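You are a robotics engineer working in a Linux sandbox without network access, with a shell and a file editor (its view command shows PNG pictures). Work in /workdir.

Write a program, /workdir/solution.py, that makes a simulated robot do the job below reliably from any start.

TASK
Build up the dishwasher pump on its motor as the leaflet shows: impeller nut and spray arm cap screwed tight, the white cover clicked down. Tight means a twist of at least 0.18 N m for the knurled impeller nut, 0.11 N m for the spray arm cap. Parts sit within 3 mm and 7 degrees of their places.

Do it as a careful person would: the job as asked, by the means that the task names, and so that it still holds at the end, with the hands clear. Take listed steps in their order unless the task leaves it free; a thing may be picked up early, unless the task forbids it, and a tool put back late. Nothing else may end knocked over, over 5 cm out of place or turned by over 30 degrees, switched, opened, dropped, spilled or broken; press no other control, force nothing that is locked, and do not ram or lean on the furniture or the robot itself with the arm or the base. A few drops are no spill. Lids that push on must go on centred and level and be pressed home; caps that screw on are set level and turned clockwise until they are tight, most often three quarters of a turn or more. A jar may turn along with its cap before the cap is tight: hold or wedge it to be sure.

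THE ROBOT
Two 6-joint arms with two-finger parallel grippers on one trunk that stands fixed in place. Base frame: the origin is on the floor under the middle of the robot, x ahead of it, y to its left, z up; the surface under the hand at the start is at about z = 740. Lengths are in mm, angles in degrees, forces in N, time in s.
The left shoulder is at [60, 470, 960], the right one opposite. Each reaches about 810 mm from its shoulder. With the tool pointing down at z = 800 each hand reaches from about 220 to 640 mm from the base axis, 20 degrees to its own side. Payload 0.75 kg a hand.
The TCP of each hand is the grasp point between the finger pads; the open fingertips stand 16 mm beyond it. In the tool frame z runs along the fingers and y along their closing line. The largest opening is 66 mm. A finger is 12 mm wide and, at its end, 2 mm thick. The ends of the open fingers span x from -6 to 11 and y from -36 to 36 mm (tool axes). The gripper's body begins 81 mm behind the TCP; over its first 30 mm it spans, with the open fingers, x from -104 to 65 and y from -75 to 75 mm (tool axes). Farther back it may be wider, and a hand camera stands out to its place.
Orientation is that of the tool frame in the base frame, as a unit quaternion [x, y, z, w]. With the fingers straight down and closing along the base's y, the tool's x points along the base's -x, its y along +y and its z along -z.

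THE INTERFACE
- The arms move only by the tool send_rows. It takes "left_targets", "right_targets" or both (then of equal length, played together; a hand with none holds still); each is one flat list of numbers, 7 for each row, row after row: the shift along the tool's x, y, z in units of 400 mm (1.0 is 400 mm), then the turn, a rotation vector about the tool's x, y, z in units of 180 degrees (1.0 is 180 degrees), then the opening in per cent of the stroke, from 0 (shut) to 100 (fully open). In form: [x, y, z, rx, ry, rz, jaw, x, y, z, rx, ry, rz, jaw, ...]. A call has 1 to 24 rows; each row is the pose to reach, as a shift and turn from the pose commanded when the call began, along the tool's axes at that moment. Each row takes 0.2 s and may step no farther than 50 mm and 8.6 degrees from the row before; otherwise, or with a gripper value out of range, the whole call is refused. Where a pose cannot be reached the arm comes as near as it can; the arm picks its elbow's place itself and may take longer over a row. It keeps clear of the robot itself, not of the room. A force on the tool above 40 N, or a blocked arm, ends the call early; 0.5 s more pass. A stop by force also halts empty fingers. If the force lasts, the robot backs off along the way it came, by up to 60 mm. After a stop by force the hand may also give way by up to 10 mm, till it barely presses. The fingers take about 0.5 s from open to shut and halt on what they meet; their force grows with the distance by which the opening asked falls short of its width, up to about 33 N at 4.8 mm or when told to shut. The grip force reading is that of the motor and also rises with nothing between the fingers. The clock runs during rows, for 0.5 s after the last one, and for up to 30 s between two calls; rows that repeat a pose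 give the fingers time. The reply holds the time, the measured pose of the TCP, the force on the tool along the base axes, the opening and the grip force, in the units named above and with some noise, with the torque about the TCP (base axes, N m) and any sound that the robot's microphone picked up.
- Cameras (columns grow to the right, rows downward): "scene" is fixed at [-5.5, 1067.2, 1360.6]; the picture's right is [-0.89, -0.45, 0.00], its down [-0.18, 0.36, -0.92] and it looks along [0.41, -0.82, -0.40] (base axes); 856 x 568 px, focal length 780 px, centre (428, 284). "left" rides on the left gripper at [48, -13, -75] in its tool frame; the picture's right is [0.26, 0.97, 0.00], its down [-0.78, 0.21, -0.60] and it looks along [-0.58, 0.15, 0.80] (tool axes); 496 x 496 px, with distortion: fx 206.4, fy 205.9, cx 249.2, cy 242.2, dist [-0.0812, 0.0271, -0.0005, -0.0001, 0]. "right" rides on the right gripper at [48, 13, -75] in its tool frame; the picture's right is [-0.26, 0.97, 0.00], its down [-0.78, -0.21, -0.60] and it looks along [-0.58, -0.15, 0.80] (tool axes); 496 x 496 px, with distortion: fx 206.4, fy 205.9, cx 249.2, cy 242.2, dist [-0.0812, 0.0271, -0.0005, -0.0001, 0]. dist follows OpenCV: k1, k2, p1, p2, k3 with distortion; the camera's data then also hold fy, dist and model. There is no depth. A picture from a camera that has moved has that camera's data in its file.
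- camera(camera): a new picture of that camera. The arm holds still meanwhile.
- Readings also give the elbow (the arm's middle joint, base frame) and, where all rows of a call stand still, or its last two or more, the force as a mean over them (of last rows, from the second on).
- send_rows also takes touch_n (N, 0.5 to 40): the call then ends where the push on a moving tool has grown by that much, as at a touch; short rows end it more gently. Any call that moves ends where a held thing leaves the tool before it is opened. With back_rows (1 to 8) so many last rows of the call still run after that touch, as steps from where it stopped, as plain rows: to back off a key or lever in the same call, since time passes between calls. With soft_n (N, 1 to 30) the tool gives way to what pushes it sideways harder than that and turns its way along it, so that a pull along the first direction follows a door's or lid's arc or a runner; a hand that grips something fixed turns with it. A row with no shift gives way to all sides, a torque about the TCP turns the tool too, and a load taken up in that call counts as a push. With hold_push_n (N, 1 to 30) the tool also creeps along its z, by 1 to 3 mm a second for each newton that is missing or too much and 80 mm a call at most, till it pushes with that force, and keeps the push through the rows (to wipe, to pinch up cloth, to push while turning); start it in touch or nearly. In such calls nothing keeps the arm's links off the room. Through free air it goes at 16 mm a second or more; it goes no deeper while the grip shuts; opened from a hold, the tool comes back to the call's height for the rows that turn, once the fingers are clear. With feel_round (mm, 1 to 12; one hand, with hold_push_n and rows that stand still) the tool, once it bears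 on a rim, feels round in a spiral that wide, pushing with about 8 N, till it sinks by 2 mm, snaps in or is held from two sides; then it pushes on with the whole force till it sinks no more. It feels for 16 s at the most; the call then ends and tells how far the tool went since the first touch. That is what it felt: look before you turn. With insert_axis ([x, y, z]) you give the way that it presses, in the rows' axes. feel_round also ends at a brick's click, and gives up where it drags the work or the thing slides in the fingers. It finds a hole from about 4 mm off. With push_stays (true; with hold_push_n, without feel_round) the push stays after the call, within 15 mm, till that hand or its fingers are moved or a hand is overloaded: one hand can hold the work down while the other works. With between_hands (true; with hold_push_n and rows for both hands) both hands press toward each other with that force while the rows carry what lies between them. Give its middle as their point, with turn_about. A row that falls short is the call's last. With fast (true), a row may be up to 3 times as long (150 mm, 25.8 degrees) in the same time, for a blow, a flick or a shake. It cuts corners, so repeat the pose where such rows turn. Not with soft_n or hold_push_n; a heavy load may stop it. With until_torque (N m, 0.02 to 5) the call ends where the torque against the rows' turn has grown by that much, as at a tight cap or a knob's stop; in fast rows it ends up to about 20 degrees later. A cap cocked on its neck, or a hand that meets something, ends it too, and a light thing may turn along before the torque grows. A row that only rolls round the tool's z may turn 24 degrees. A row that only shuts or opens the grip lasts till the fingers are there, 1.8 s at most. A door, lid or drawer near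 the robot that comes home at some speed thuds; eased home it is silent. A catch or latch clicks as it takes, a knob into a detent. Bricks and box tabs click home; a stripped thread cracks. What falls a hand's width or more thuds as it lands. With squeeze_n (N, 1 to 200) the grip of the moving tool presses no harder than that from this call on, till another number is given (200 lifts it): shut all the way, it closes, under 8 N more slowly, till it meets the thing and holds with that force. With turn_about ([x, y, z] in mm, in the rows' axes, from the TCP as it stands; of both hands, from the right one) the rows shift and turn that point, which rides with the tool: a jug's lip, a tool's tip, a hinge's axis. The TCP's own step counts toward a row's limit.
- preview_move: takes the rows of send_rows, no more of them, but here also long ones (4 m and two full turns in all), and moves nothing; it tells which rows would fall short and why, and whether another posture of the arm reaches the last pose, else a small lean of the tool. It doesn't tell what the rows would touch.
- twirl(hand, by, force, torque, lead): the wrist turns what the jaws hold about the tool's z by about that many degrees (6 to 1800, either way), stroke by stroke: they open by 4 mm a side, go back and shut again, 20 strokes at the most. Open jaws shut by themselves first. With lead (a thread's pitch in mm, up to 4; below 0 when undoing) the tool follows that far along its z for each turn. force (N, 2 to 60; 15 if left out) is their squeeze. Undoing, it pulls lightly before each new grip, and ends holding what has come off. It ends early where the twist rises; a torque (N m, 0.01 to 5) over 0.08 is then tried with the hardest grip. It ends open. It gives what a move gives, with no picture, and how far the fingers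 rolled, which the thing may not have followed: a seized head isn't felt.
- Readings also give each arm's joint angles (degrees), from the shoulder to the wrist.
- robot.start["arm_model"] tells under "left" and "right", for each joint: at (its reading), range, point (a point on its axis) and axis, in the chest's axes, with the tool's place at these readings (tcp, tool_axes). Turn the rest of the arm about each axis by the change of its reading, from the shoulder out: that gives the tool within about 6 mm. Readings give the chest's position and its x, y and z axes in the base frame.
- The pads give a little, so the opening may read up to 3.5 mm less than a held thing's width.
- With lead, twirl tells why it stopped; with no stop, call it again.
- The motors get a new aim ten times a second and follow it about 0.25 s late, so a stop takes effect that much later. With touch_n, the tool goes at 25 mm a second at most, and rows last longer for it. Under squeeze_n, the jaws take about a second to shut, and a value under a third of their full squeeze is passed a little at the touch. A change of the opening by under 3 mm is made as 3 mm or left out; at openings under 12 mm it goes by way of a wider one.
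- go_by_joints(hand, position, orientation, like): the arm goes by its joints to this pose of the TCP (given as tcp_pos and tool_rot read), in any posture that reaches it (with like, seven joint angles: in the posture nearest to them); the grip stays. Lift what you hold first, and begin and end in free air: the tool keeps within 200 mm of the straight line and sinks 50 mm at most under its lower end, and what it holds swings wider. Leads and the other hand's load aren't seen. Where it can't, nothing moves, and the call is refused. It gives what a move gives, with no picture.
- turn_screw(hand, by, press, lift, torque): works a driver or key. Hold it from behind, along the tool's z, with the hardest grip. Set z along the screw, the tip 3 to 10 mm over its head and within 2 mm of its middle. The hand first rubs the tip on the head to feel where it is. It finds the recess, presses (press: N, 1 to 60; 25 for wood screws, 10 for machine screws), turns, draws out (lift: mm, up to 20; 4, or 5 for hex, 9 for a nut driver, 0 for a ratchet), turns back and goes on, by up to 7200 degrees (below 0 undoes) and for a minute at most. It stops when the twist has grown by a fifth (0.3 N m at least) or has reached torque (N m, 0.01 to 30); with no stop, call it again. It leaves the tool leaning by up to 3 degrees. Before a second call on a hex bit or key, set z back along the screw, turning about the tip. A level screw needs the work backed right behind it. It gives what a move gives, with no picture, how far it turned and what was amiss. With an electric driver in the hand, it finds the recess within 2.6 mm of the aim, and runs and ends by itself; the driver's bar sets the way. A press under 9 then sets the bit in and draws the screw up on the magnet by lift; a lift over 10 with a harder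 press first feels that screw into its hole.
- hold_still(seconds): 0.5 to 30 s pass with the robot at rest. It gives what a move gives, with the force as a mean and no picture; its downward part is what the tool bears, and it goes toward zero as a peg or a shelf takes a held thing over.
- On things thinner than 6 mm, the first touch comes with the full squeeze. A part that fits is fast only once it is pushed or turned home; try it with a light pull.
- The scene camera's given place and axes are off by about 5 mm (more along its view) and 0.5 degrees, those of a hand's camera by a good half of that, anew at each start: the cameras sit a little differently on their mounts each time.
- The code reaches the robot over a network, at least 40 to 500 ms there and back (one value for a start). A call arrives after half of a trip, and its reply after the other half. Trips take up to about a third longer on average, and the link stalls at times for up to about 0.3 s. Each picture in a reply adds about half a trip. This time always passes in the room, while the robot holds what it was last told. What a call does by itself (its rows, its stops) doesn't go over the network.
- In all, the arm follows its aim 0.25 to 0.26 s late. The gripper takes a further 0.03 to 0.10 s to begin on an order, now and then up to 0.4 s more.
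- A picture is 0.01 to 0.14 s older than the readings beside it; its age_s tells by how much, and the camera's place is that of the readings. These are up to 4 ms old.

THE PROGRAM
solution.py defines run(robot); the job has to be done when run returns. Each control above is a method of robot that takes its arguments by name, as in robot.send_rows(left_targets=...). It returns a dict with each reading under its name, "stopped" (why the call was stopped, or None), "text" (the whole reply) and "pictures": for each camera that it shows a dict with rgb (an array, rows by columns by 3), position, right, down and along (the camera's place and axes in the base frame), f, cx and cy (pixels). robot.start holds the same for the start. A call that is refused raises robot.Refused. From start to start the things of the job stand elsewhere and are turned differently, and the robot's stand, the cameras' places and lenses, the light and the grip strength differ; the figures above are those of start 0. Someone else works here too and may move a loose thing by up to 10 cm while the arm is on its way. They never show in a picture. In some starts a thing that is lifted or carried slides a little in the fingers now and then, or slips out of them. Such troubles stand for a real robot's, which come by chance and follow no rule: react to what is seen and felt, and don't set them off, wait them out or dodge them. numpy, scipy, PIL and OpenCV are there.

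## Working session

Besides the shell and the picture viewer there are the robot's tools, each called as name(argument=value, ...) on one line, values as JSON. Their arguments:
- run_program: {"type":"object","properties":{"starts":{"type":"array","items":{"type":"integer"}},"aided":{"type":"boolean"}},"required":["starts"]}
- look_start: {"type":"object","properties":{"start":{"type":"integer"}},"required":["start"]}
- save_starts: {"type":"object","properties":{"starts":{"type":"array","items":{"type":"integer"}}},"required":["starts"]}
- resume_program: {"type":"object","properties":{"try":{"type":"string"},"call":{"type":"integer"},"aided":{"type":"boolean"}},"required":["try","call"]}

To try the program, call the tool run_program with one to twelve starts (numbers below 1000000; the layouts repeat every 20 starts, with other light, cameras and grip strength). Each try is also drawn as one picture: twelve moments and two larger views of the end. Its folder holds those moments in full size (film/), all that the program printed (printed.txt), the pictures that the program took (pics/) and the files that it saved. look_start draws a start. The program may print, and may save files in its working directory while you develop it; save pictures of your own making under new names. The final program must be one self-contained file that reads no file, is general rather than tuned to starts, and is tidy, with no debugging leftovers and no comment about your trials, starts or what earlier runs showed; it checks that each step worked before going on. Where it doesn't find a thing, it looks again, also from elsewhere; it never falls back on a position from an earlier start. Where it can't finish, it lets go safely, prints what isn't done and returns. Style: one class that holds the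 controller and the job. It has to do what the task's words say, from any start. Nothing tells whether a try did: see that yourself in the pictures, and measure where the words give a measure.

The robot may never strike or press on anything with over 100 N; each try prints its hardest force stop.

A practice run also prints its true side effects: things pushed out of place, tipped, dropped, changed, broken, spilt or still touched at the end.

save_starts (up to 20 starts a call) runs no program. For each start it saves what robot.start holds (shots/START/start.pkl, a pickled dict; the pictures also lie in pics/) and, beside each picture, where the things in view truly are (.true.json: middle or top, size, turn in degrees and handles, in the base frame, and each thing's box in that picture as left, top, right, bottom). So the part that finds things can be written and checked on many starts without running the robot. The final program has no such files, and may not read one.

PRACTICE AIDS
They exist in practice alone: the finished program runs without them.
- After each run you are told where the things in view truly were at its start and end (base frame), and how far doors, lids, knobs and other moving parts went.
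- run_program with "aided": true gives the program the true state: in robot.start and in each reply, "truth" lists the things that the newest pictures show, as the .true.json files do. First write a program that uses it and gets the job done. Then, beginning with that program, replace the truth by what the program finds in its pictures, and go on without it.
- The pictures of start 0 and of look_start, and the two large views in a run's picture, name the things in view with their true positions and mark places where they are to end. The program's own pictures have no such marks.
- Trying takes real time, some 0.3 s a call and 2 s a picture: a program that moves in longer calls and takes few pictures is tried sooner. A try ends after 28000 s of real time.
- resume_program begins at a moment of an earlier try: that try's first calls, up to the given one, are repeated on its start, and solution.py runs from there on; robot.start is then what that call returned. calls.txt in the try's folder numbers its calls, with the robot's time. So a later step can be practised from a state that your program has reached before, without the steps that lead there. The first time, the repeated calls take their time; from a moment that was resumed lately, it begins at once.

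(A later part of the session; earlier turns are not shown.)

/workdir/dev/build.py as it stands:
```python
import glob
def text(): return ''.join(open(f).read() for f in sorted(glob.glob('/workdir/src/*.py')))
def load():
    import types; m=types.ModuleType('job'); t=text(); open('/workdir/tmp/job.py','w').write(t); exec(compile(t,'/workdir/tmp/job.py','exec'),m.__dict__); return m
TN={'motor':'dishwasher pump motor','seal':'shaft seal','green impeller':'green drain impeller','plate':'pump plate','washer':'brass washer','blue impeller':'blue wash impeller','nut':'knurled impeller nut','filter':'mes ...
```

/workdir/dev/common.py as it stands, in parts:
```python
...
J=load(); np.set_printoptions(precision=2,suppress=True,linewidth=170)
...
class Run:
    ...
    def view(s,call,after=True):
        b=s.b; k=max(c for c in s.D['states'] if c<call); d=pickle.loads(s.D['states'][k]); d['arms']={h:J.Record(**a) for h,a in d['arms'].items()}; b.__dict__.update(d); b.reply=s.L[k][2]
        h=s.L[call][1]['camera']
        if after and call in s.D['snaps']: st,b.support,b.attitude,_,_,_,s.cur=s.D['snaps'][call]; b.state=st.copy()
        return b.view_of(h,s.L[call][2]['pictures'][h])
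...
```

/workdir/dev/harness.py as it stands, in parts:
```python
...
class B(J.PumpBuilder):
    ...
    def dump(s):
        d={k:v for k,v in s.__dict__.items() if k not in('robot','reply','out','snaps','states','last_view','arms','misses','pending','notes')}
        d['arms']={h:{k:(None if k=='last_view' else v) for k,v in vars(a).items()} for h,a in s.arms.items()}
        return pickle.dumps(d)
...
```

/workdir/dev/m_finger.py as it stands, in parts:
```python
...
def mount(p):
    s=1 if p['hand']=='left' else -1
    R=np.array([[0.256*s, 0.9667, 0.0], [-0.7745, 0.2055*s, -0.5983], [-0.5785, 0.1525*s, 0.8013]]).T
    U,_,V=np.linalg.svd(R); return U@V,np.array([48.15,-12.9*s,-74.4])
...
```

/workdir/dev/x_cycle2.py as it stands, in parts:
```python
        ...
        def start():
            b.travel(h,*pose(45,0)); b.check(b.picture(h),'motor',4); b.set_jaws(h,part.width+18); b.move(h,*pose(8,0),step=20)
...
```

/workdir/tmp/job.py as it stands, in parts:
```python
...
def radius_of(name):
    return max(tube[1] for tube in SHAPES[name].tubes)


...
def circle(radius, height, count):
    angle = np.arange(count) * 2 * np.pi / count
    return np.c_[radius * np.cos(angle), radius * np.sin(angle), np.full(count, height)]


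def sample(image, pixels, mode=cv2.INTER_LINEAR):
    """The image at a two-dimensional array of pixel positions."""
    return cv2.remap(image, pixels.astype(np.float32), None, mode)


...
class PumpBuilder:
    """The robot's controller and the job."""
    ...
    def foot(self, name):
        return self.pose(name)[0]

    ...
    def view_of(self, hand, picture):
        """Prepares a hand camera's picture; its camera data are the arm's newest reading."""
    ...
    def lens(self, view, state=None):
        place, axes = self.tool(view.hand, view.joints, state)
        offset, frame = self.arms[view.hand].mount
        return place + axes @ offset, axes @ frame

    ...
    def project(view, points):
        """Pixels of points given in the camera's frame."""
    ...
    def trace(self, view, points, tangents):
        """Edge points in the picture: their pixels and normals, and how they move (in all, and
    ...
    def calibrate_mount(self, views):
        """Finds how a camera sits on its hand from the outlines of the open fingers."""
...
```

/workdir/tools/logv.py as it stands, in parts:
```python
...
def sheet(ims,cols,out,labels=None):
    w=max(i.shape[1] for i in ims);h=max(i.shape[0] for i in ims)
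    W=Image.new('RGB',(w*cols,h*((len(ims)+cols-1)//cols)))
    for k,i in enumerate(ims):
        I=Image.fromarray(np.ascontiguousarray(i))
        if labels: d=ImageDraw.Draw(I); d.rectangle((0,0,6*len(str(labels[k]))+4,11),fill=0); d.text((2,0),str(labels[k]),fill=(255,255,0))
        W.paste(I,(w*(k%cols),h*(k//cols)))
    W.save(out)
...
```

View /workdir/tmp/s.png

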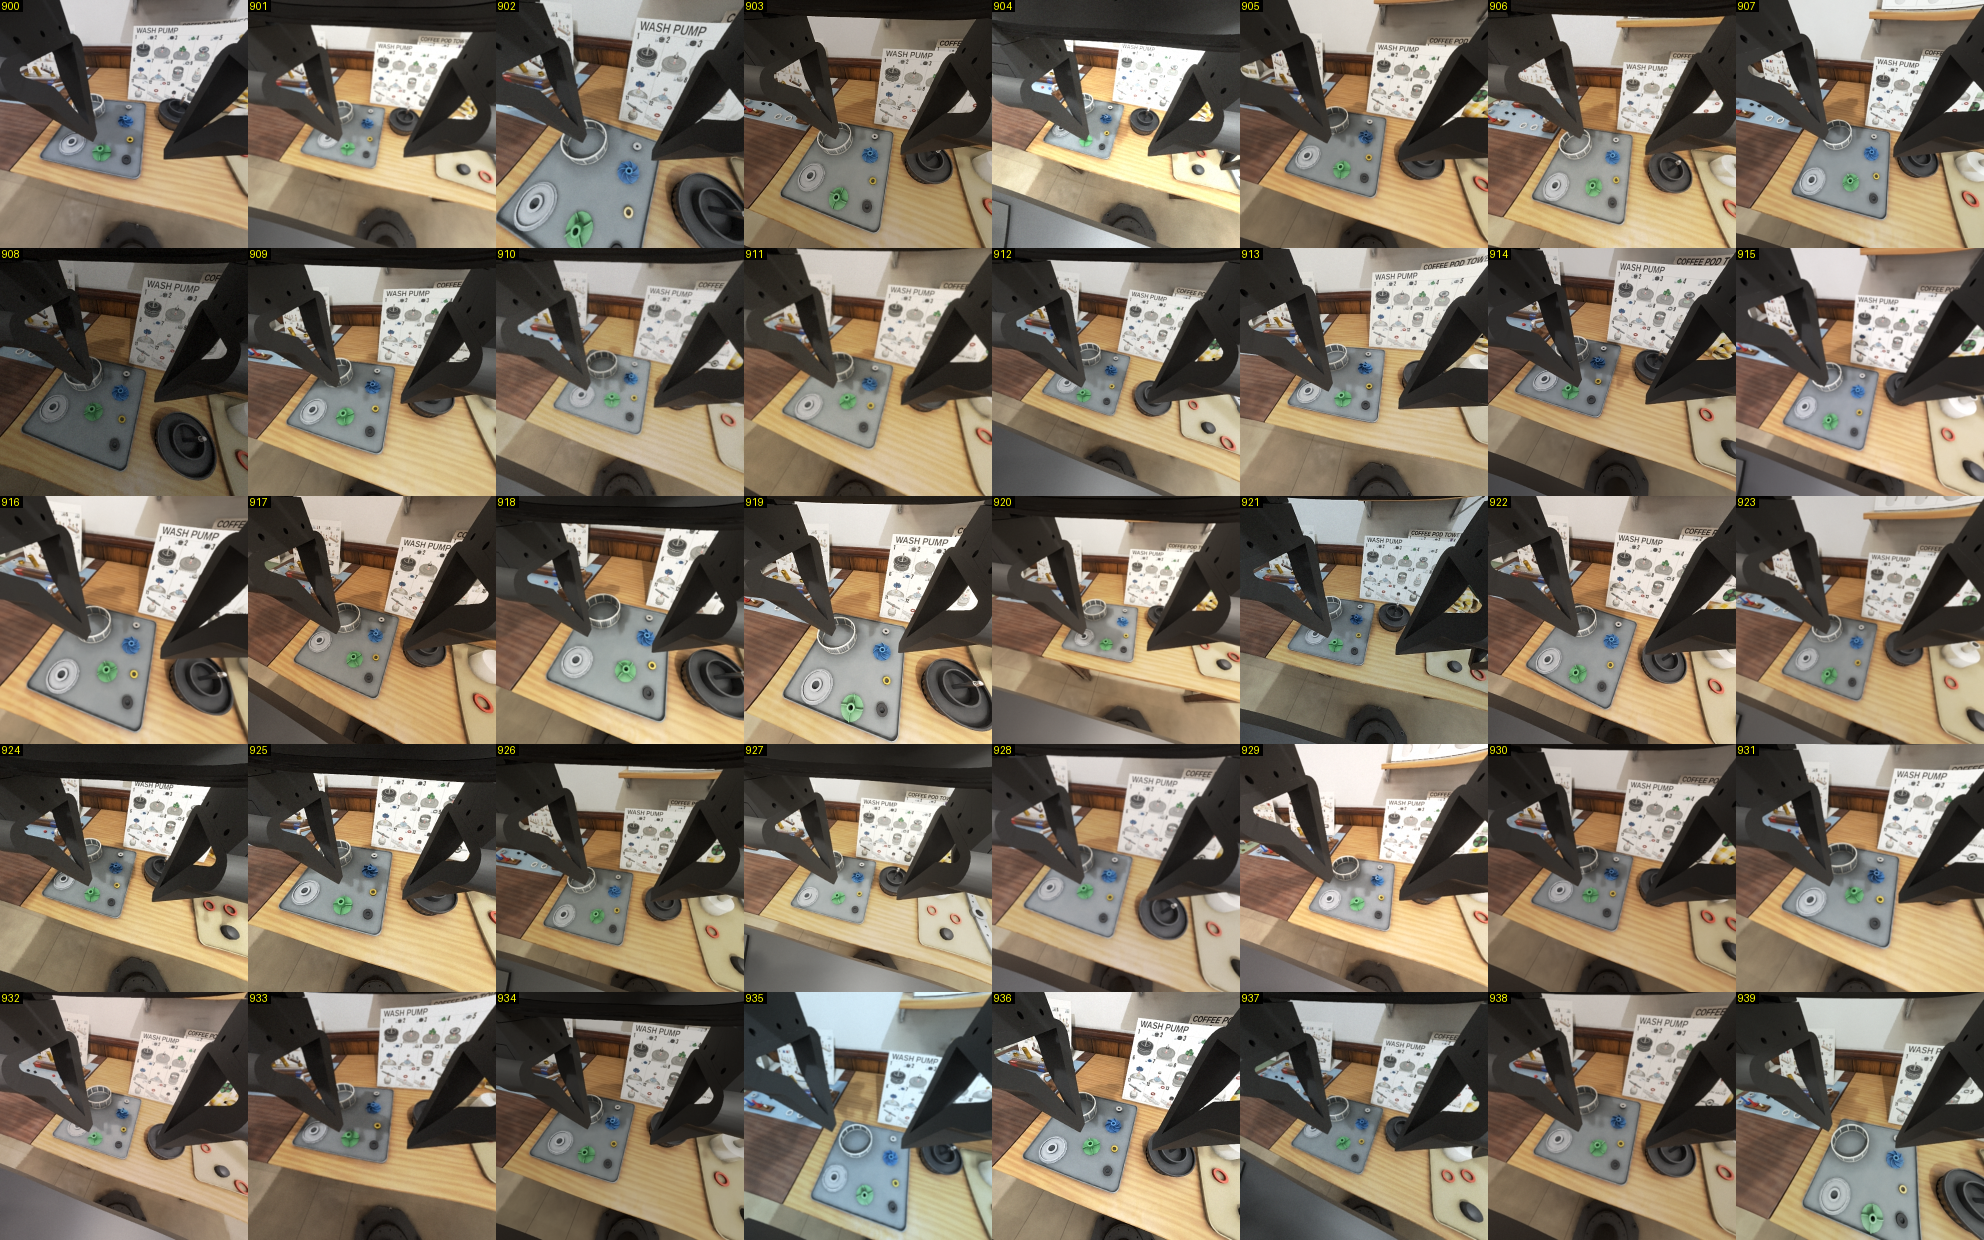

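```bash
cd /workdir; export OMP_NUM_THREADS=1; cat > dev/t24.py <<'E'
"colours of things in start pictures against white references"
from common import *
import json,glob
D=[]
for d in sorted(glob.glob('/workdir/shots/*')):
    S=pickle.load(open(d+'/start.pkl','rb')); b=J.PumpBuilder(types.SimpleNamespace(start=S))
    for h in J.HANDS:
        v=b.view_of(h,S['pictures'][h]); T=json.load(open(d+f'/pics/000_{h}.true.json'))['things']
        fin=cv2.erode(1-v.clear,np.ones((25,25),np.uint8)); fin[int(.8*496):]=0; fin[:,:12]=0; fin[:,-12:]=0; fin[:12]=0
        px=v.image[fin>0]; g=px.sum(1); px=px[g<np.percentile(g,70)]
        ref=px.mean(0)
        al=v.image[v.clear>0]; br=al[al.min(1)>np.percentile(al.min(1),92)].mean(0)
        rec=dict(s=d.split('/')[-1],h=h,ref=ref,br=br,med=np.median(al.mean(1)),c={})
        for n in J.SHAPES:
            for t in T:
                if t['name']!=TN[n] or n=='upper ring': continue
                # centre from the box, shifted onto our model
                b.support={}; b.lay(n,t['centre'],.1); b.state[b.slot[n]][2]=t['foot_top_z'][0]
                lp,la=b.lens(v); r=J.radius_of(n)
                pts=np.vstack([J.circle(o,z,40) for _,o,z0,z1 in J.SHAPES[n].tubes for z in (z0,z1)])
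                uv=b.project(v,(b.foot(n)+pts-lp)@la); box=np.array(t['box'],float)
                if n=='spray arm' or box.min()<3 or box.max()>492: continue
                sh=(box[:2]+box[2:])/2-.5-(uv.min(0)+uv.max(0))/2
                if abs((box[2]-box[0])/np.ptp(uv[:,0])-1)>.3: continue
                cs=[]
                for ring in (J.SHAPES[n].face,(1.3*r+8,0)):
                    p=(b.project(v,(b.foot(n)+J.circle(*ring,32)-lp)@la)+sh)[None]; free=J.sample(v.clear,p,cv2.INTER_NEAREST)>0
                    if free.mean()<.7: break
                    cs.append(np.median(J.sample(v.image,p)[free],0)+1)
                if len(cs)==2: rec['c'][n]=cs
        D.append(rec)
pickle.dump(D,open('/workdir/tmp/col.pkl','wb'))
def stats(label,f):
    print('==',label)
    for n in J.SHAPES:
        X=[]
        for r in D:
            if n in r['c']:
                c=r['c'][n][0]/f(r); X.append([c[0]/c[1],c[2]/c[1],r['c'][n][0].sum()/r['c'][n][1].sum()])
        if X: X=np.array(X); print('%-15s %3d'%(n,len(X)),'r/g',np.percentile(X[:,0],[0,5,50,95,100]),'b/g',np.percentile(X[:,1],[0,5,50,95,100]),'light',np.percentile(X[:,2],[0,5,50,95,100]))
stats('none',lambda r:1); stats('fingers',lambda r:r['ref']); stats('bright',lambda r:r['br'])
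print('median level',np.percentile([r['med'] for r in D],[0,2,5,25,50,75,95,100]))
print('finger level',np.percentile([r['ref'].mean() for r in D],[0,2,5,25,50,75,95,100]))
print([(r['s'],r['h'],int(r['med'])) for r in D if r['med']<95 or r['med']>175])
E
python dev/t24.py
```

```text
Traceback (most recent call last):
  File "/workdir/dev/t24.py", line 21, in <module>
    uv=b.project(v,(b.foot(n)+pts-lp)@la); box=np.array(t['box'],float)
                                                        ~^^^^^^^
KeyError: 'box'
```

```bash
cd /workdir; export OMP_NUM_THREADS=1; sed -i "s/if t\['name'\]!=TN\[n\] or n=='upper ring'/if t['name']!=TN[n] or n=='upper ring' or 'box' not in t/" dev/t24.py; python dev/t24.py
```

```text
== none
motor            15 r/g [0.9  0.94 0.98 1.06 1.07] b/g [0.9  0.94 1.01 1.07 1.07] light [0.45 0.45 0.47 0.54 0.56]
seal             95 r/g [0.86 0.92 1.   1.06 1.09] b/g [0.92 0.95 1.   1.08 1.12] light [0.45 0.46 0.49 0.51 0.53]
green impeller   61 r/g [0.54 0.57 0.61 0.71 0.74] b/g [0.62 0.63 0.67 0.75 0.82] light [0.79 0.81 0.85 0.91 0.96]
plate            44 r/g [0.87 0.94 0.99 1.02 1.04] b/g [0.96 0.97 1.   1.04 1.09] light [1.17 1.19 1.3  1.37 1.47]
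washer           93 r/g [0.96 1.05 1.13 1.26 1.3 ] b/g [0.38 0.41 0.53 0.65 0.83] light [0.79 0.82 0.98 1.17 1.38]
blue impeller    59 r/g [0.52 0.54 0.6  0.66 0.68] b/g [1.34 1.39 1.47 1.57 1.67] light [0.55 0.56 0.68 0.78 0.87]
nut              59 r/g [0.9  0.96 1.02 1.05 1.07] b/g [0.92 0.93 0.97 1.02 1.05] light [1.12 1.17 1.4  1.73 1.86]
filter           18 r/g [0.9  0.96 1.03 1.09 1.16] b/g [0.79 0.84 0.96 1.   1.04] light [1.06 1.17 1.42 1.62 1.64]
cover            58 r/g [0.93 0.96 1.01 1.06 1.1 ] b/g [0.89 0.94 0.97 1.02 1.04] light [1.13 1.17 1.26 1.49 1.74]
cap              69 r/g [0.92 0.96 1.01 1.09 1.12] b/g [0.85 0.9  0.96 1.06 1.1 ] light [0.42 0.44 0.47 0.56 0.64]
lower ring       76 r/g [1.3  1.4  1.66 1.95 2.23] b/g [0.74 0.76 0.83 0.89 0.91] light [0.74 0.75 0.8  0.88 0.92]
== fingers
motor            15 r/g [0.92 0.92 0.94 0.96 0.97] b/g [1.   1.05 1.09 1.13 1.14] light [0.45 0.45 0.47 0.54 0.56]
seal             95 r/g [0.91 0.92 0.94 0.96 0.98] b/g [1.06 1.08 1.09 1.11 1.13] light [0.45 0.46 0.49 0.51 0.53]
green impeller   61 r/g [0.53 0.55 0.56 0.67 0.72] b/g [0.7  0.72 0.74 0.81 0.88] light [0.79 0.81 0.85 0.91 0.96]
plate            44 r/g [0.89 0.89 0.91 0.94 0.97] b/g [1.04 1.05 1.11 1.15 1.16] light [1.17 1.19 1.3  1.37 1.47]
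washer           93 r/g [0.97 1.   1.06 1.17 1.19] b/g [0.44 0.46 0.57 0.69 0.88] light [0.79 0.82 0.98 1.17 1.38]
blue impeller    59 r/g [0.48 0.5  0.56 0.61 0.64] b/g [1.46 1.52 1.61 1.69 1.74] light [0.55 0.56 0.68 0.78 0.87]
nut              59 r/g [0.91 0.91 0.94 0.97 0.99] b/g [1.01 1.02 1.06 1.11 1.13] light [1.12 1.17 1.4  1.73 1.86]
filter           18 r/g [0.91 0.91 0.95 1.05 1.08] b/g [0.88 0.93 1.04 1.12 1.14] light [1.06 1.17 1.42 1.62 1.64]
cover            58 r/g [0.9  0.91 0.95 0.99 1.  ] b/g [0.98 1.01 1.06 1.12 1.14] light [1.13 1.17 1.26 1.49 1.74]
cap              69 r/g [0.91 0.94 0.96 0.98 0.99] b/g [0.97 1.01 1.05 1.11 1.12] light [0.42 0.44 0.47 0.56 0.64]
lower ring       76 r/g [1.22 1.35 1.58 1.8  1.86] b/g [0.84 0.87 0.9  0.95 0.96] light [0.74 0.75 0.8  0.88 0.92]
== bright
motor            15 r/g [0.94 0.94 0.99 1.02 1.04] b/g [0.92 0.97 1.03 1.06 1.06] light [0.45 0.45 0.47 0.54 0.56]
seal             95 r/g [0.94 0.96 0.99 1.04 1.04] b/g [0.95 0.98 1.02 1.07 1.1 ] light [0.45 0.46 0.49 0.51 0.53]
green impeller   61 r/g [0.56 0.57 0.6  0.69 0.76] b/g [0.62 0.65 0.69 0.77 0.83] light [0.79 0.81 0.85 0.91 0.96]
plate            44 r/g [0.96 0.96 0.98 0.99 1.01] b/g [1.   1.02 1.03 1.04 1.04] light [1.17 1.19 1.3  1.37 1.47]
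washer           93 r/g [1.06 1.06 1.12 1.25 1.27] b/g [0.39 0.42 0.53 0.66 0.83] light [0.79 0.82 0.98 1.17 1.38]
blue impeller    59 r/g [0.51 0.55 0.6  0.65 0.68] b/g [1.4  1.42 1.5  1.56 1.67] light [0.55 0.56 0.68 0.78 0.87]
nut              59 r/g [0.98 0.99 1.   1.02 1.04] b/g [0.92 0.97 0.99 1.01 1.02] light [1.12 1.17 1.4  1.73 1.86]
filter           18 r/g [0.99 0.99 1.01 1.09 1.15] b/g [0.81 0.86 0.98 1.   1.01] light [1.06 1.17 1.42 1.62 1.64]
cover            58 r/g [0.99 1.   1.   1.01 1.02] b/g [0.95 0.96 0.99 1.   1.02] light [1.13 1.17 1.26 1.49 1.74]
cap              69 r/g [0.96 0.98 1.01 1.05 1.08] b/g [0.88 0.92 0.98 1.05 1.06] light [0.42 0.44 0.47 0.56 0.64]
lower ring       76 r/g [1.29 1.42 1.65 1.89 2.08] b/g [0.76 0.79 0.85 0.88 0.9 ] light [0.74 0.75 0.8  0.88 0.92]
median level [ 81.33 115.7  120.95 136.54 148.87 159.3  178.42 199.57]
finger level [18.2  25.97 29.6  32.64 36.6  39.75 47.09 57.03]
[('1', 'right', 190), ('11', 'right', 199), ('7', 'left', 178), ('7', 'right', 192), ('908', 'left', 81), ('910', 'right', 184), ('927', 'right', 181), ('932', 'right', 180)]
```

```bash
cd /workdir; export OMP_NUM_THREADS=1; rm -f tmp/s.png; cat dev/show.py; python dev/show.py 057_start93 381 387 421 461; python - <<'E'
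import pickle,numpy as np,glob
np.set_printoptions(precision=1,suppress=True)
for d in sorted(glob.glob('/workdir/runs/05[2-7]*')):
    try: m=pickle.load(open(d+'/dbg.pkl','rb'))['mounts']
    except Exception: continue
    print(d[-11:],m['left'][0]-[48.15,-12.9,-74.4],m['right'][0]-[48.15,12.9,-74.4])
E
```

```text
from common import *
R=Run(sys.argv[1]); ims=[]; lab=[]; raw='raw' in sys.argv
for c in [int(a) for a in sys.argv[2:] if a.isdigit()]:
    v=R.view(c); b=R.b; names=[n for n in b.support if np.linalg.norm(b.foot(n)-b.lens(v)[0])<300]
    im=overlay(b,v,[] if raw else names,2)[:860]; im=((im/255.)**.75*255).astype(np.uint8)
    ims.append(cv2.resize(im[::-1,::-1],None,fx=.66,fy=.66,interpolation=cv2.INTER_AREA)); lab.append(c)
sheet(ims,min(3,len(ims)),'/workdir/tmp/s.png',lab)
052_start62 [ 0.2 -0.  -1.3] [-0.3  0.5 -1.3]
052_start63 [ 0.6 -1.6  0.8] [-0.7 -0.5 -2.9]
052_start65 [ 1.9 -2.1 -1.1] [-2.9 -0.8  0.7]
052_start66 [-2.5 -2.3  3.4] [ 2.5 -3.5 -1.1]
053_start67 [-0.2  0.  -0.6] [ 2.5  2.6 -0.5]
053_start68 [-0.5  3.  -0.8] [ 1.8 -2.7 -3.3]
053_start70 [ 1.4 -0.9 -3.4] [ 2.1 -0.2 -4.4]
053_start72 [ 0.9 -2.9  0.6] [-2.9  2.4  3.4]
053_start78 [ 2.  -3.1 -2.5] [ 1.6 -0.4 -0.3]
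053_start83 [-1.3 -0.1  4.1] [ 1.8  2.  -5.8]
054_start72 [ 1.  -2.9  0.6] [-2.9  2.4  3.4]
054_start73 [-1.4  1.  -0.4] [ 1.3  1.6 -5.7]
054_start74 [ 3.6  0.2 -2.6] [-2.4 -2.1  2.3]
054_start75 [ 1.4 -1.2  0.7] [-3.6 -2.  -0.1]
054_start76 [-1.5  2.5  1. ] [-2.8  0.1  2.3]
054_start77 [0.2 1.6 0.8] [-4.4 -1.8  1.3]
054_start79 [0.7 0.1 4.6] [ 0.   0.9 -1.8]
054_start81 [-2.  -2.3  1.6] [-1.4  0.6  4.1]
055_start79 [0.7 0.1 4.6] [ 0.   0.9 -1.8]
056_start72 [ 1.  -2.9  0.6] [-2.9  2.4  3.4]
057_start79 [0.7 0.1 4.6] [ 0.1  0.9 -1.7]
057_start80 [-2.7 -0.1  2.9] [0.1 2.2 1.9]
057_start84 [-2.1 -0.3  0.9] [ 1.  -0.3 -2.7]
057_start89 [-0.9  1.9 -2.5] [ 1.6  1.1 -2.1]
057_start91 [0.9 1.  0.2] [ 2.5  0.  -3.7]
057_start93 [ 0.3 -0.7 -4.1] [-3.5  0.4 14.3]
057_start94 [ 1.   1.9 -5.7] [ 0.9 -1.1  1.2]
057_start98 [-0.7  3.2 -0. ] [ 0.8  1.2 -5.4]
```

View /workdir/tmp/s.png

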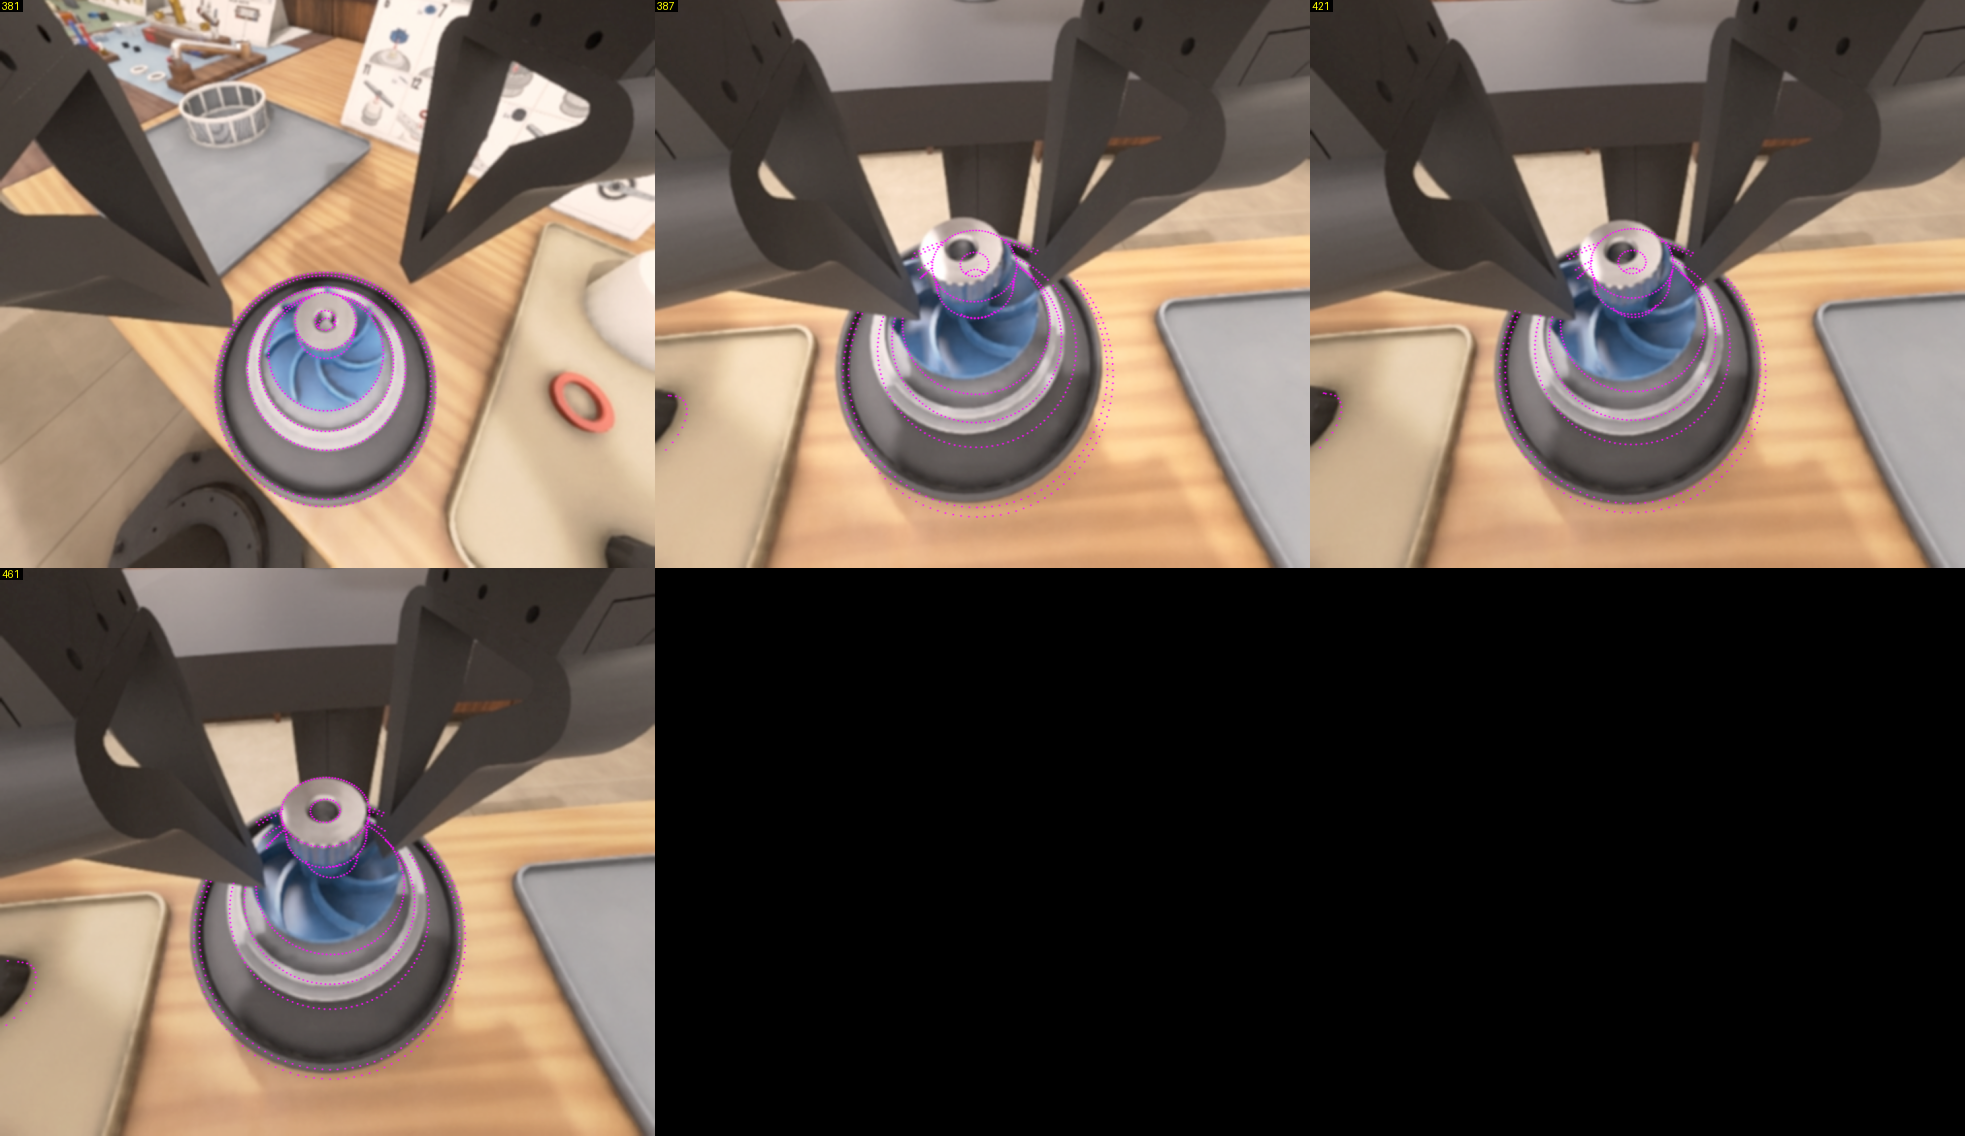

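```bash
cd /workdir; export OMP_NUM_THREADS=1; rm -f tmp/s.png; cat > dev/t25.py <<'E'
from common import *
import itertools,glob
def load_sv(run):
    L=pickle.load(open(f'/workdir/tmp/sv_{run}.pkl','rb')); b=J.PumpBuilder(types.SimpleNamespace(start=L[0][2])); V={h:[] for h in J.HANDS}; last=None; T={}
    for c,k,r in L[1:]:
        if c=='camera':
            h=k['camera']; b.reply=last; V[h].append(b.view_of(h,r['pictures'][h]))
            for t in r.get('truth') or []: T[(t['name'],tuple(np.round(np.array(t['centre'][:2])/20)))]=t
        else: last=r
    return b,V,T,L
def fingers(b,v,mount,col,im):
    offset,frame=mount
    for side,(s,e,c) in itertools.product((-1,1),J.FINGER_EDGES):
        line=(np.linspace(s,e,c)+[0,v.gap/2,0])*[1,side,1]
        for u in b.project(v,(line-offset)@frame): cv2.circle(im,tuple((((u+.5)*2-.5)*16).astype(int)),18,col,-1,cv2.LINE_AA,4)
if __name__=='__main__':
    b,V,T,L=load_sv(sys.argv[1]); h=sys.argv[2]; b.calibrate_mount(V[h]); ims=[]
    print(b.arms[h].mount[0]-b.arms[h].given_mount[0], b.arms[h].given_mount[0])
    for v in V[h]:
        im=cv2.resize(np.clip(v.image,0,255).astype(np.uint8),None,fx=2,fy=2,interpolation=cv2.INTER_CUBIC); im=((im/255.)**.6*255).astype(np.uint8)
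        fingers(b,v,b.arms[h].mount,(255,0,255),im); fingers(b,v,b.arms[h].given_mount,(0,255,0),im); ims.append(im[::-1,::-1][130:760])
    sheet(ims,2,'/workdir/tmp/s.png',list(range(4)))
E
python dev/t25.py 057_start93 right
```

```text
[-3.25  0.6  14.55] [ 47.85  12.7  -74.62]
```

View /workdir/tmp/s.png

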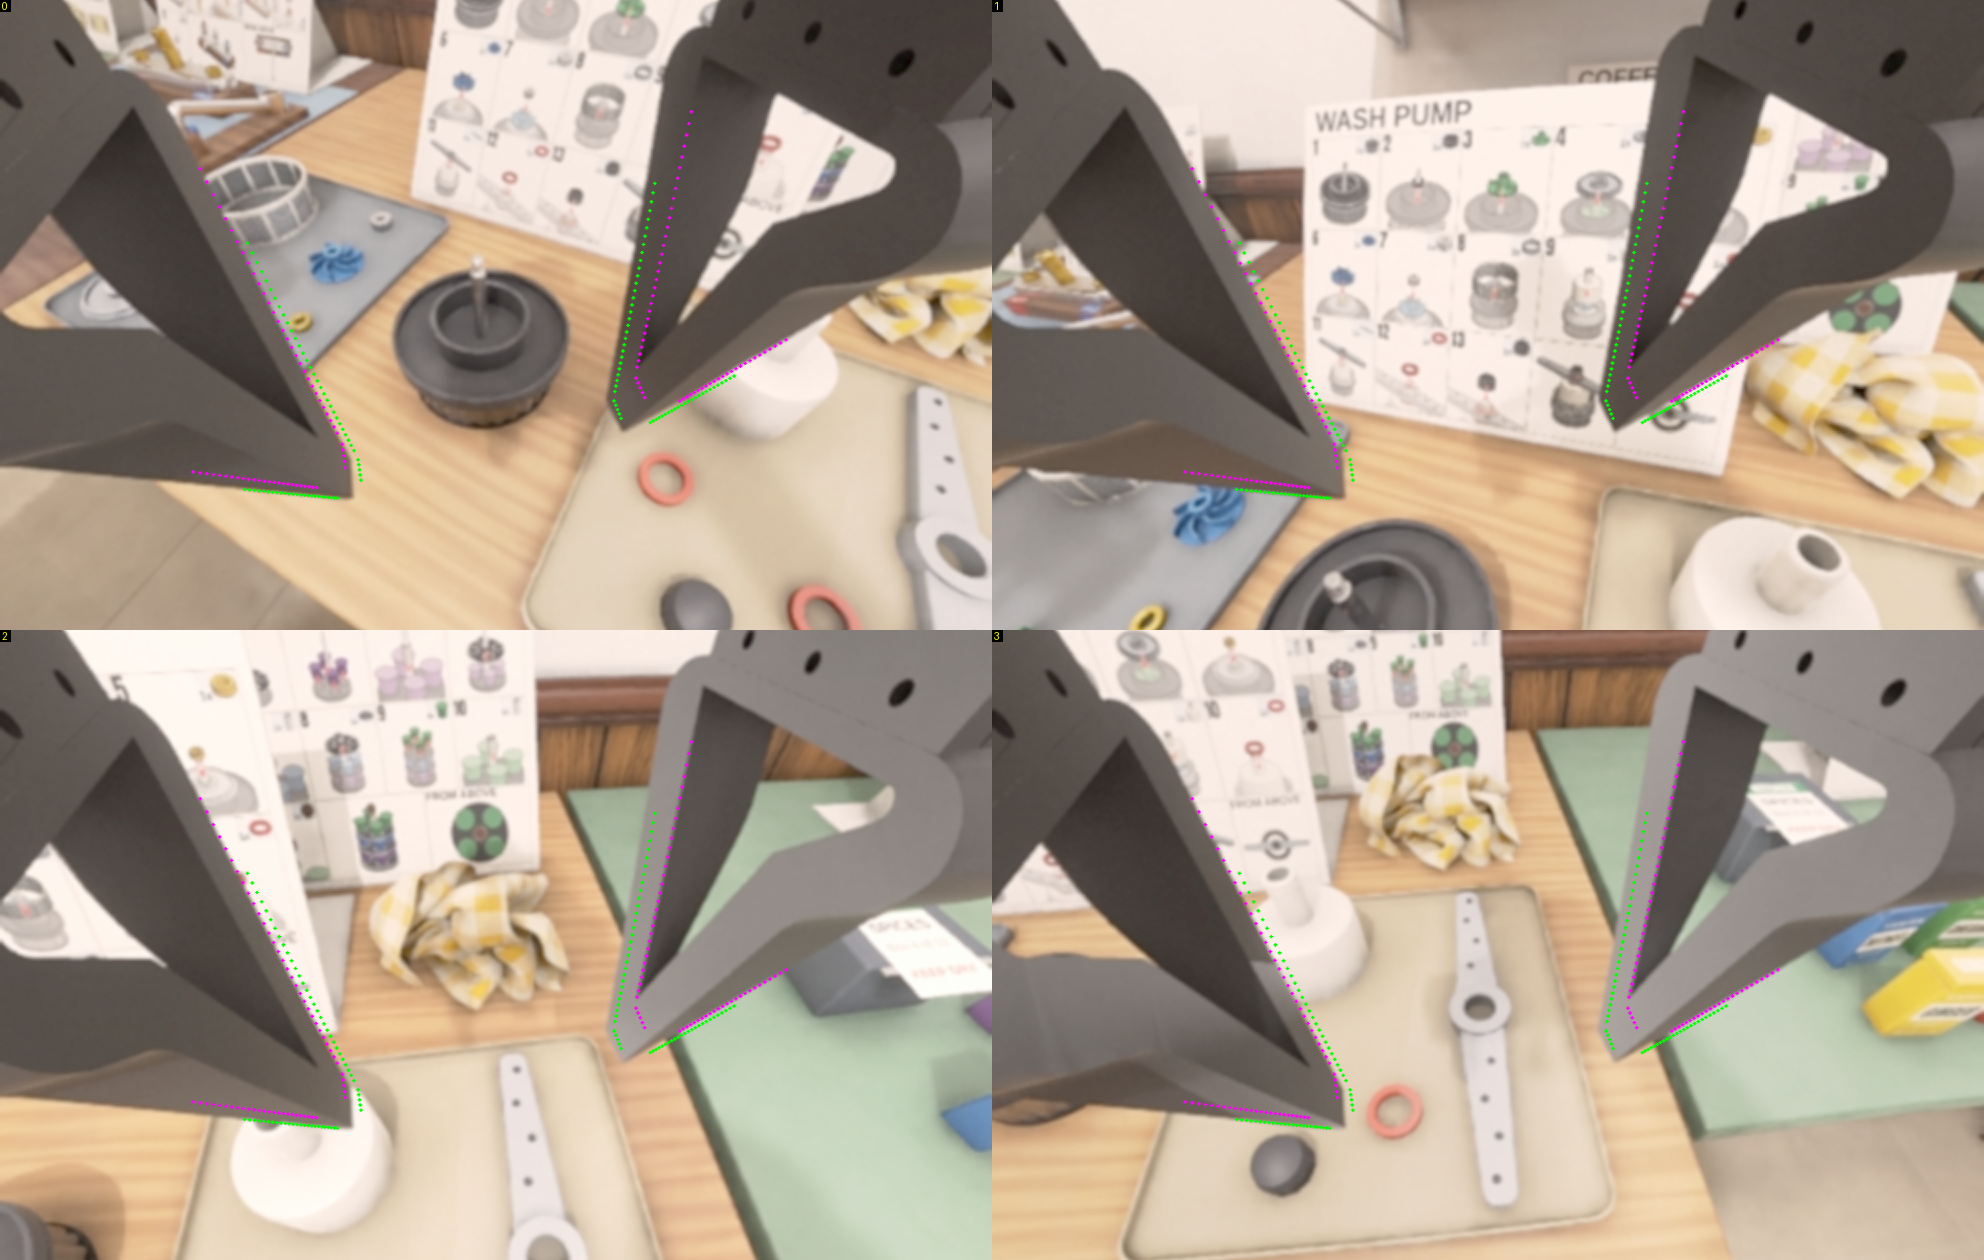

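```bash
cd /workdir; export OMP_NUM_THREADS=1; cat > dev/t26.py <<'E'
from t25 import *
import os
shifts=np.array(list(itertools.product(*(np.arange(-n,n+.1,.8) for n in (10,8,14)))))
def outline(view,offset,frame):
    P,T=[],[]
    for side,(s,e,c) in itertools.product((-1,1),J.FINGER_EDGES):
        line=(np.linspace(s,e,c)+[0,view.gap/2,0])*[1,side,1]; P.append(line); T.append(np.gradient(line,axis=0)*side)
    return (np.vstack(P)-offset)@frame,np.vstack(T)@frame
for f in sorted(glob.glob('/workdir/tmp/sv_*.pkl')):
    run=os.path.basename(f)[3:-4]; b,V,T,L=load_sv(run); o=run
    for h in J.HANDS:
        offset,frame=b.arms[h].given_mount; vs=V[h]; pts,tan=outline(vs[0],offset,frame); nrm=b.trace(vs[0],pts,tan).normals; pix=b.project(vs[0],pts+shifts[:,None])
        G=np.array([np.log(v.image.mean(2)+30) for v in vs])
        def sc(a,c,lo=-.2,hi=.6): return np.clip(J.sample(a,pix-2*nrm)-J.sample(c,pix+2*nrm),lo,hi).mean(1)
        per=np.array([sc(g,g) for g in G])
        mx,mn=G.max(0),G.min(0); mean=G.mean(0)
        prior=(shifts**2).sum(1)/9/2*.01
        res={'last2':per[-2:].mean(0),'all':per.mean(0),'mean':sc(mean,mean),'max':sc(mx,mx),'min':sc(mn,mn),'all+p':per.mean(0)-prior}
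        ref=shifts[res['all+p'].argmax()]; far=np.linalg.norm(shifts-ref,axis=1)>6
        o+=' | '+' '.join('%s %.2f/%.2f'%(k,r[~far].max(),r[far].max()) for k,r in res.items() if k!='all+p')+' %s'%ref
    print(o.replace('last2','l2'))
E
cd dev; python t26.py
```

```text
040_start0 | l2 0.48/0.36 all 0.50/0.38 mean 0.57/0.41 max 0.60/0.47 min 0.36/0.31 [ 0.4  2.4 -0.4] | l2 0.50/0.38 all 0.52/0.43 mean 0.57/0.46 max 0.58/0.46 min 0.46/0.39 [-2.8 -1.6 -0.4]
047_start1 | l2 0.48/0.36 all 0.51/0.37 mean 0.56/0.39 max 0.60/0.48 min 0.40/0.31 [ 1.2  1.6 -2.8] | l2 0.42/0.38 all 0.44/0.37 mean 0.52/0.43 max 0.50/0.42 min 0.33/0.30 [ 0.4 -0.8  3.6]
047_start13 | l2 0.47/0.35 all 0.51/0.36 mean 0.58/0.40 max 0.60/0.46 min 0.40/0.32 [ 0.4  1.6 -2. ] | l2 0.49/0.39 all 0.52/0.45 mean 0.58/0.50 max 0.57/0.50 min 0.51/0.44 [ 0.4 -0.8  2. ]
050_start44 | l2 0.49/0.40 all 0.49/0.39 mean 0.54/0.41 max 0.59/0.43 min 0.38/0.37 [ 0.4  0.8 -0.4] | l2 0.34/0.33 all 0.41/0.32 mean 0.47/0.34 max 0.49/0.42 min 0.32/0.29 [-0.4  1.6  2. ]
050_start51 | l2 0.51/0.39 all 0.50/0.38 mean 0.54/0.41 max 0.60/0.48 min 0.37/0.31 [-1.2  1.6 -1.2] | l2 0.55/0.43 all 0.54/0.44 mean 0.58/0.47 max 0.60/0.51 min 0.45/0.35 [-2.8  0.8  0.4]
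052_start62 | l2 0.45/0.35 all 0.47/0.40 mean 0.56/0.46 max 0.60/0.49 min 0.30/0.31 [ 0.4 -0.   1.2] | l2 0.40/0.32 all 0.43/0.33 mean 0.52/0.38 max 0.49/0.41 min 0.36/0.36 [-0.4 -1.6  0.4]
052_start63 | l2 0.45/0.34 all 0.50/0.42 mean 0.56/0.46 max 0.59/0.52 min 0.34/0.30 [1.2 0.8 0.4] | l2 0.50/0.37 all 0.50/0.39 mean 0.57/0.42 max 0.59/0.46 min 0.45/0.37 [ 0.4 -3.2  1.2]
052_start65 | l2 0.48/0.38 all 0.50/0.43 mean 0.56/0.47 max 0.60/0.52 min 0.37/0.36 [2.  0.8 1.2] | l2 0.49/0.38 all 0.53/0.42 mean 0.58/0.46 max 0.55/0.43 min 0.52/0.44 [-0.4 -2.4 -1.2]
052_start66 | l2 0.43/0.34 all 0.49/0.40 mean 0.56/0.43 max 0.60/0.52 min 0.35/0.28 [ 2.  -0.8 -2.8] | l2 0.52/0.39 all 0.50/0.41 mean 0.56/0.44 max 0.59/0.48 min 0.42/0.35 [4.4 1.6 1.2]
053_start67 | l2 0.46/0.39 all 0.51/0.43 mean 0.56/0.47 max 0.60/0.53 min 0.40/0.36 [-0.4 -0.8  0.4] | l2 0.45/0.35 all 0.49/0.37 mean 0.57/0.43 max 0.58/0.44 min 0.46/0.38 [-2.8  2.4  1.2]
053_start68 | l2 0.45/0.37 all 0.46/0.35 mean 0.55/0.39 max 0.60/0.45 min 0.26/0.22 [-2.  -1.6 -1.2] | l2 0.41/0.35 all 0.44/0.37 mean 0.53/0.42 max 0.57/0.46 min 0.31/0.35 [ 2.8 -0.8  2. ]
053_start70 | l2 0.50/0.38 all 0.53/0.41 mean 0.58/0.45 max 0.60/0.49 min 0.45/0.35 [ 0.4 -0.8  3.6] | l2 0.47/0.36 all 0.51/0.40 mean 0.56/0.43 max 0.58/0.45 min 0.51/0.39 [ 0.4 -1.6  3.6]
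053_start72 | l2 0.48/0.37 all 0.47/0.40 mean 0.55/0.43 max 0.60/0.50 min 0.30/0.32 [ 1.2  0.8 -0.4] | l2 0.52/0.39 all 0.50/0.39 mean 0.55/0.42 max 0.59/0.46 min 0.41/0.35 [-2.8 -0.  -4.4]
053_start78 | l2 0.51/0.39 all 0.49/0.39 mean 0.56/0.42 max 0.60/0.48 min 0.33/0.30 [ 2.8 -0.   3.6] | l2 0.55/0.43 all 0.56/0.46 mean 0.59/0.48 max 0.59/0.50 min 0.52/0.43 [-0.4  1.6  0.4]
053_start83 | l2 0.45/0.35 all 0.52/0.39 mean 0.58/0.42 max 0.60/0.50 min 0.36/0.29 [ 1.2  1.6 -3.6] | l2 0.52/0.45 all 0.51/0.44 mean 0.58/0.48 max 0.56/0.51 min 0.43/0.44 [-2.  -0.8  3.6]
054_start73 | l2 0.48/0.35 all 0.50/0.39 mean 0.56/0.42 max 0.60/0.49 min 0.39/0.29 [-1.2 -2.4 -0.4] | l2 0.45/0.45 all 0.50/0.42 mean 0.56/0.45 max 0.57/0.47 min 0.51/0.41 [-1.2 -1.6  4.4]
054_start74 | l2 0.48/0.37 all 0.53/0.39 mean 0.57/0.40 max 0.60/0.48 min 0.43/0.35 [-1.2  0.8  2.8] | l2 0.38/0.34 all 0.44/0.33 mean 0.55/0.39 max 0.47/0.38 min 0.35/0.31 [ 0.4 -0.8 -3.6]
054_start75 | l2 0.48/0.37 all 0.52/0.37 mean 0.57/0.41 max 0.60/0.48 min 0.41/0.34 [1.2 0.8 0.4] | l2 0.35/0.28 all 0.45/0.33 mean 0.52/0.38 max 0.49/0.40 min 0.49/0.35 [ 1.2 -3.2 -2.8]
054_start76 | l2 0.49/0.38 all 0.53/0.41 mean 0.57/0.45 max 0.60/0.51 min 0.47/0.36 [-2.8 -0.8 -2. ] | l2 0.42/0.32 all 0.47/0.37 mean 0.55/0.42 max 0.59/0.47 min 0.36/0.31 [-0.4 -0.8 -2.8]
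054_start77 | l2 0.48/0.34 all 0.50/0.37 mean 0.56/0.40 max 0.59/0.47 min 0.39/0.29 [-1.2 -0.8 -1.2] | l2 0.47/0.36 all 0.50/0.42 mean 0.59/0.46 max 0.55/0.45 min 0.46/0.40 [ 0.4 -3.2 -3.6]
054_start79 | l2 0.46/0.35 all 0.49/0.41 mean 0.55/0.44 max 0.59/0.51 min 0.38/0.32 [-0.4  2.4 -2.8] | l2 0.35/0.30 all 0.42/0.34 mean 0.51/0.39 max 0.48/0.40 min 0.39/0.38 [-0.4 -0.8  1.2]
054_start81 | l2 0.48/0.36 all 0.51/0.42 mean 0.57/0.46 max 0.60/0.53 min 0.40/0.32 [ 3.6 -1.6 -1.2] | l2 0.45/0.34 all 0.45/0.34 mean 0.55/0.39 max 0.54/0.36 min 0.31/0.28 [-1.2  1.6 -3.6]
057_start80 | l2 0.48/0.35 all 0.48/0.36 mean 0.53/0.39 max 0.60/0.43 min 0.30/0.32 [ 1.2 -0.8 -3.6] | l2 0.48/0.39 all 0.51/0.44 mean 0.57/0.48 max 0.56/0.48 min 0.49/0.43 [-2.   1.6 -1.2]
057_start84 | l2 0.50/0.40 all 0.50/0.40 mean 0.56/0.42 max 0.60/0.52 min 0.38/0.37 [ 1.2 -1.6 -2. ] | l2 0.36/0.32 all 0.42/0.32 mean 0.48/0.35 max 0.51/0.40 min 0.32/0.29 [ 0.4 -0.   2. ]
057_start89 | l2 0.51/0.37 all 0.50/0.36 mean 0.56/0.39 max 0.60/0.44 min 0.35/0.30 [-2.  -3.2  0.4] | l2 0.55/0.39 all 0.56/0.42 mean 0.60/0.43 max 0.60/0.49 min 0.53/0.37 [-1.2  0.8  2.8]
057_start91 | l2 0.52/0.39 all 0.50/0.38 mean 0.55/0.41 max 0.60/0.48 min 0.36/0.29 [-2.   0.8  0.4] | l2 0.56/0.41 all 0.53/0.40 mean 0.59/0.43 max 0.60/0.48 min 0.42/0.34 [ 0.4 -0.8  2.8]
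057_start93 | l2 0.48/0.37 all 0.50/0.38 mean 0.55/0.40 max 0.60/0.49 min 0.41/0.32 [ 0.4 -2.4  2.8] | l2 0.42/0.44 all 0.49/0.39 mean 0.56/0.44 max 0.55/0.45 min 0.52/0.42 [ 2.  -0.   0.4]
057_start94 | l2 0.50/0.41 all 0.54/0.41 mean 0.58/0.44 max 0.60/0.50 min 0.46/0.35 [-2.  -3.2  3.6] | l2 0.39/0.30 all 0.45/0.34 mean 0.54/0.40 max 0.52/0.41 min 0.36/0.33 [ 1.2  1.6 -0.4]
057_start98 | l2 0.50/0.36 all 0.48/0.36 mean 0.55/0.41 max 0.60/0.46 min 0.33/0.25 [-2.8 -0.8 -0.4] | l2 0.54/0.45 all 0.54/0.48 mean 0.58/0.50 max 0.58/0.52 min 0.49/0.44 [-0.4 -2.4  3.6]
```

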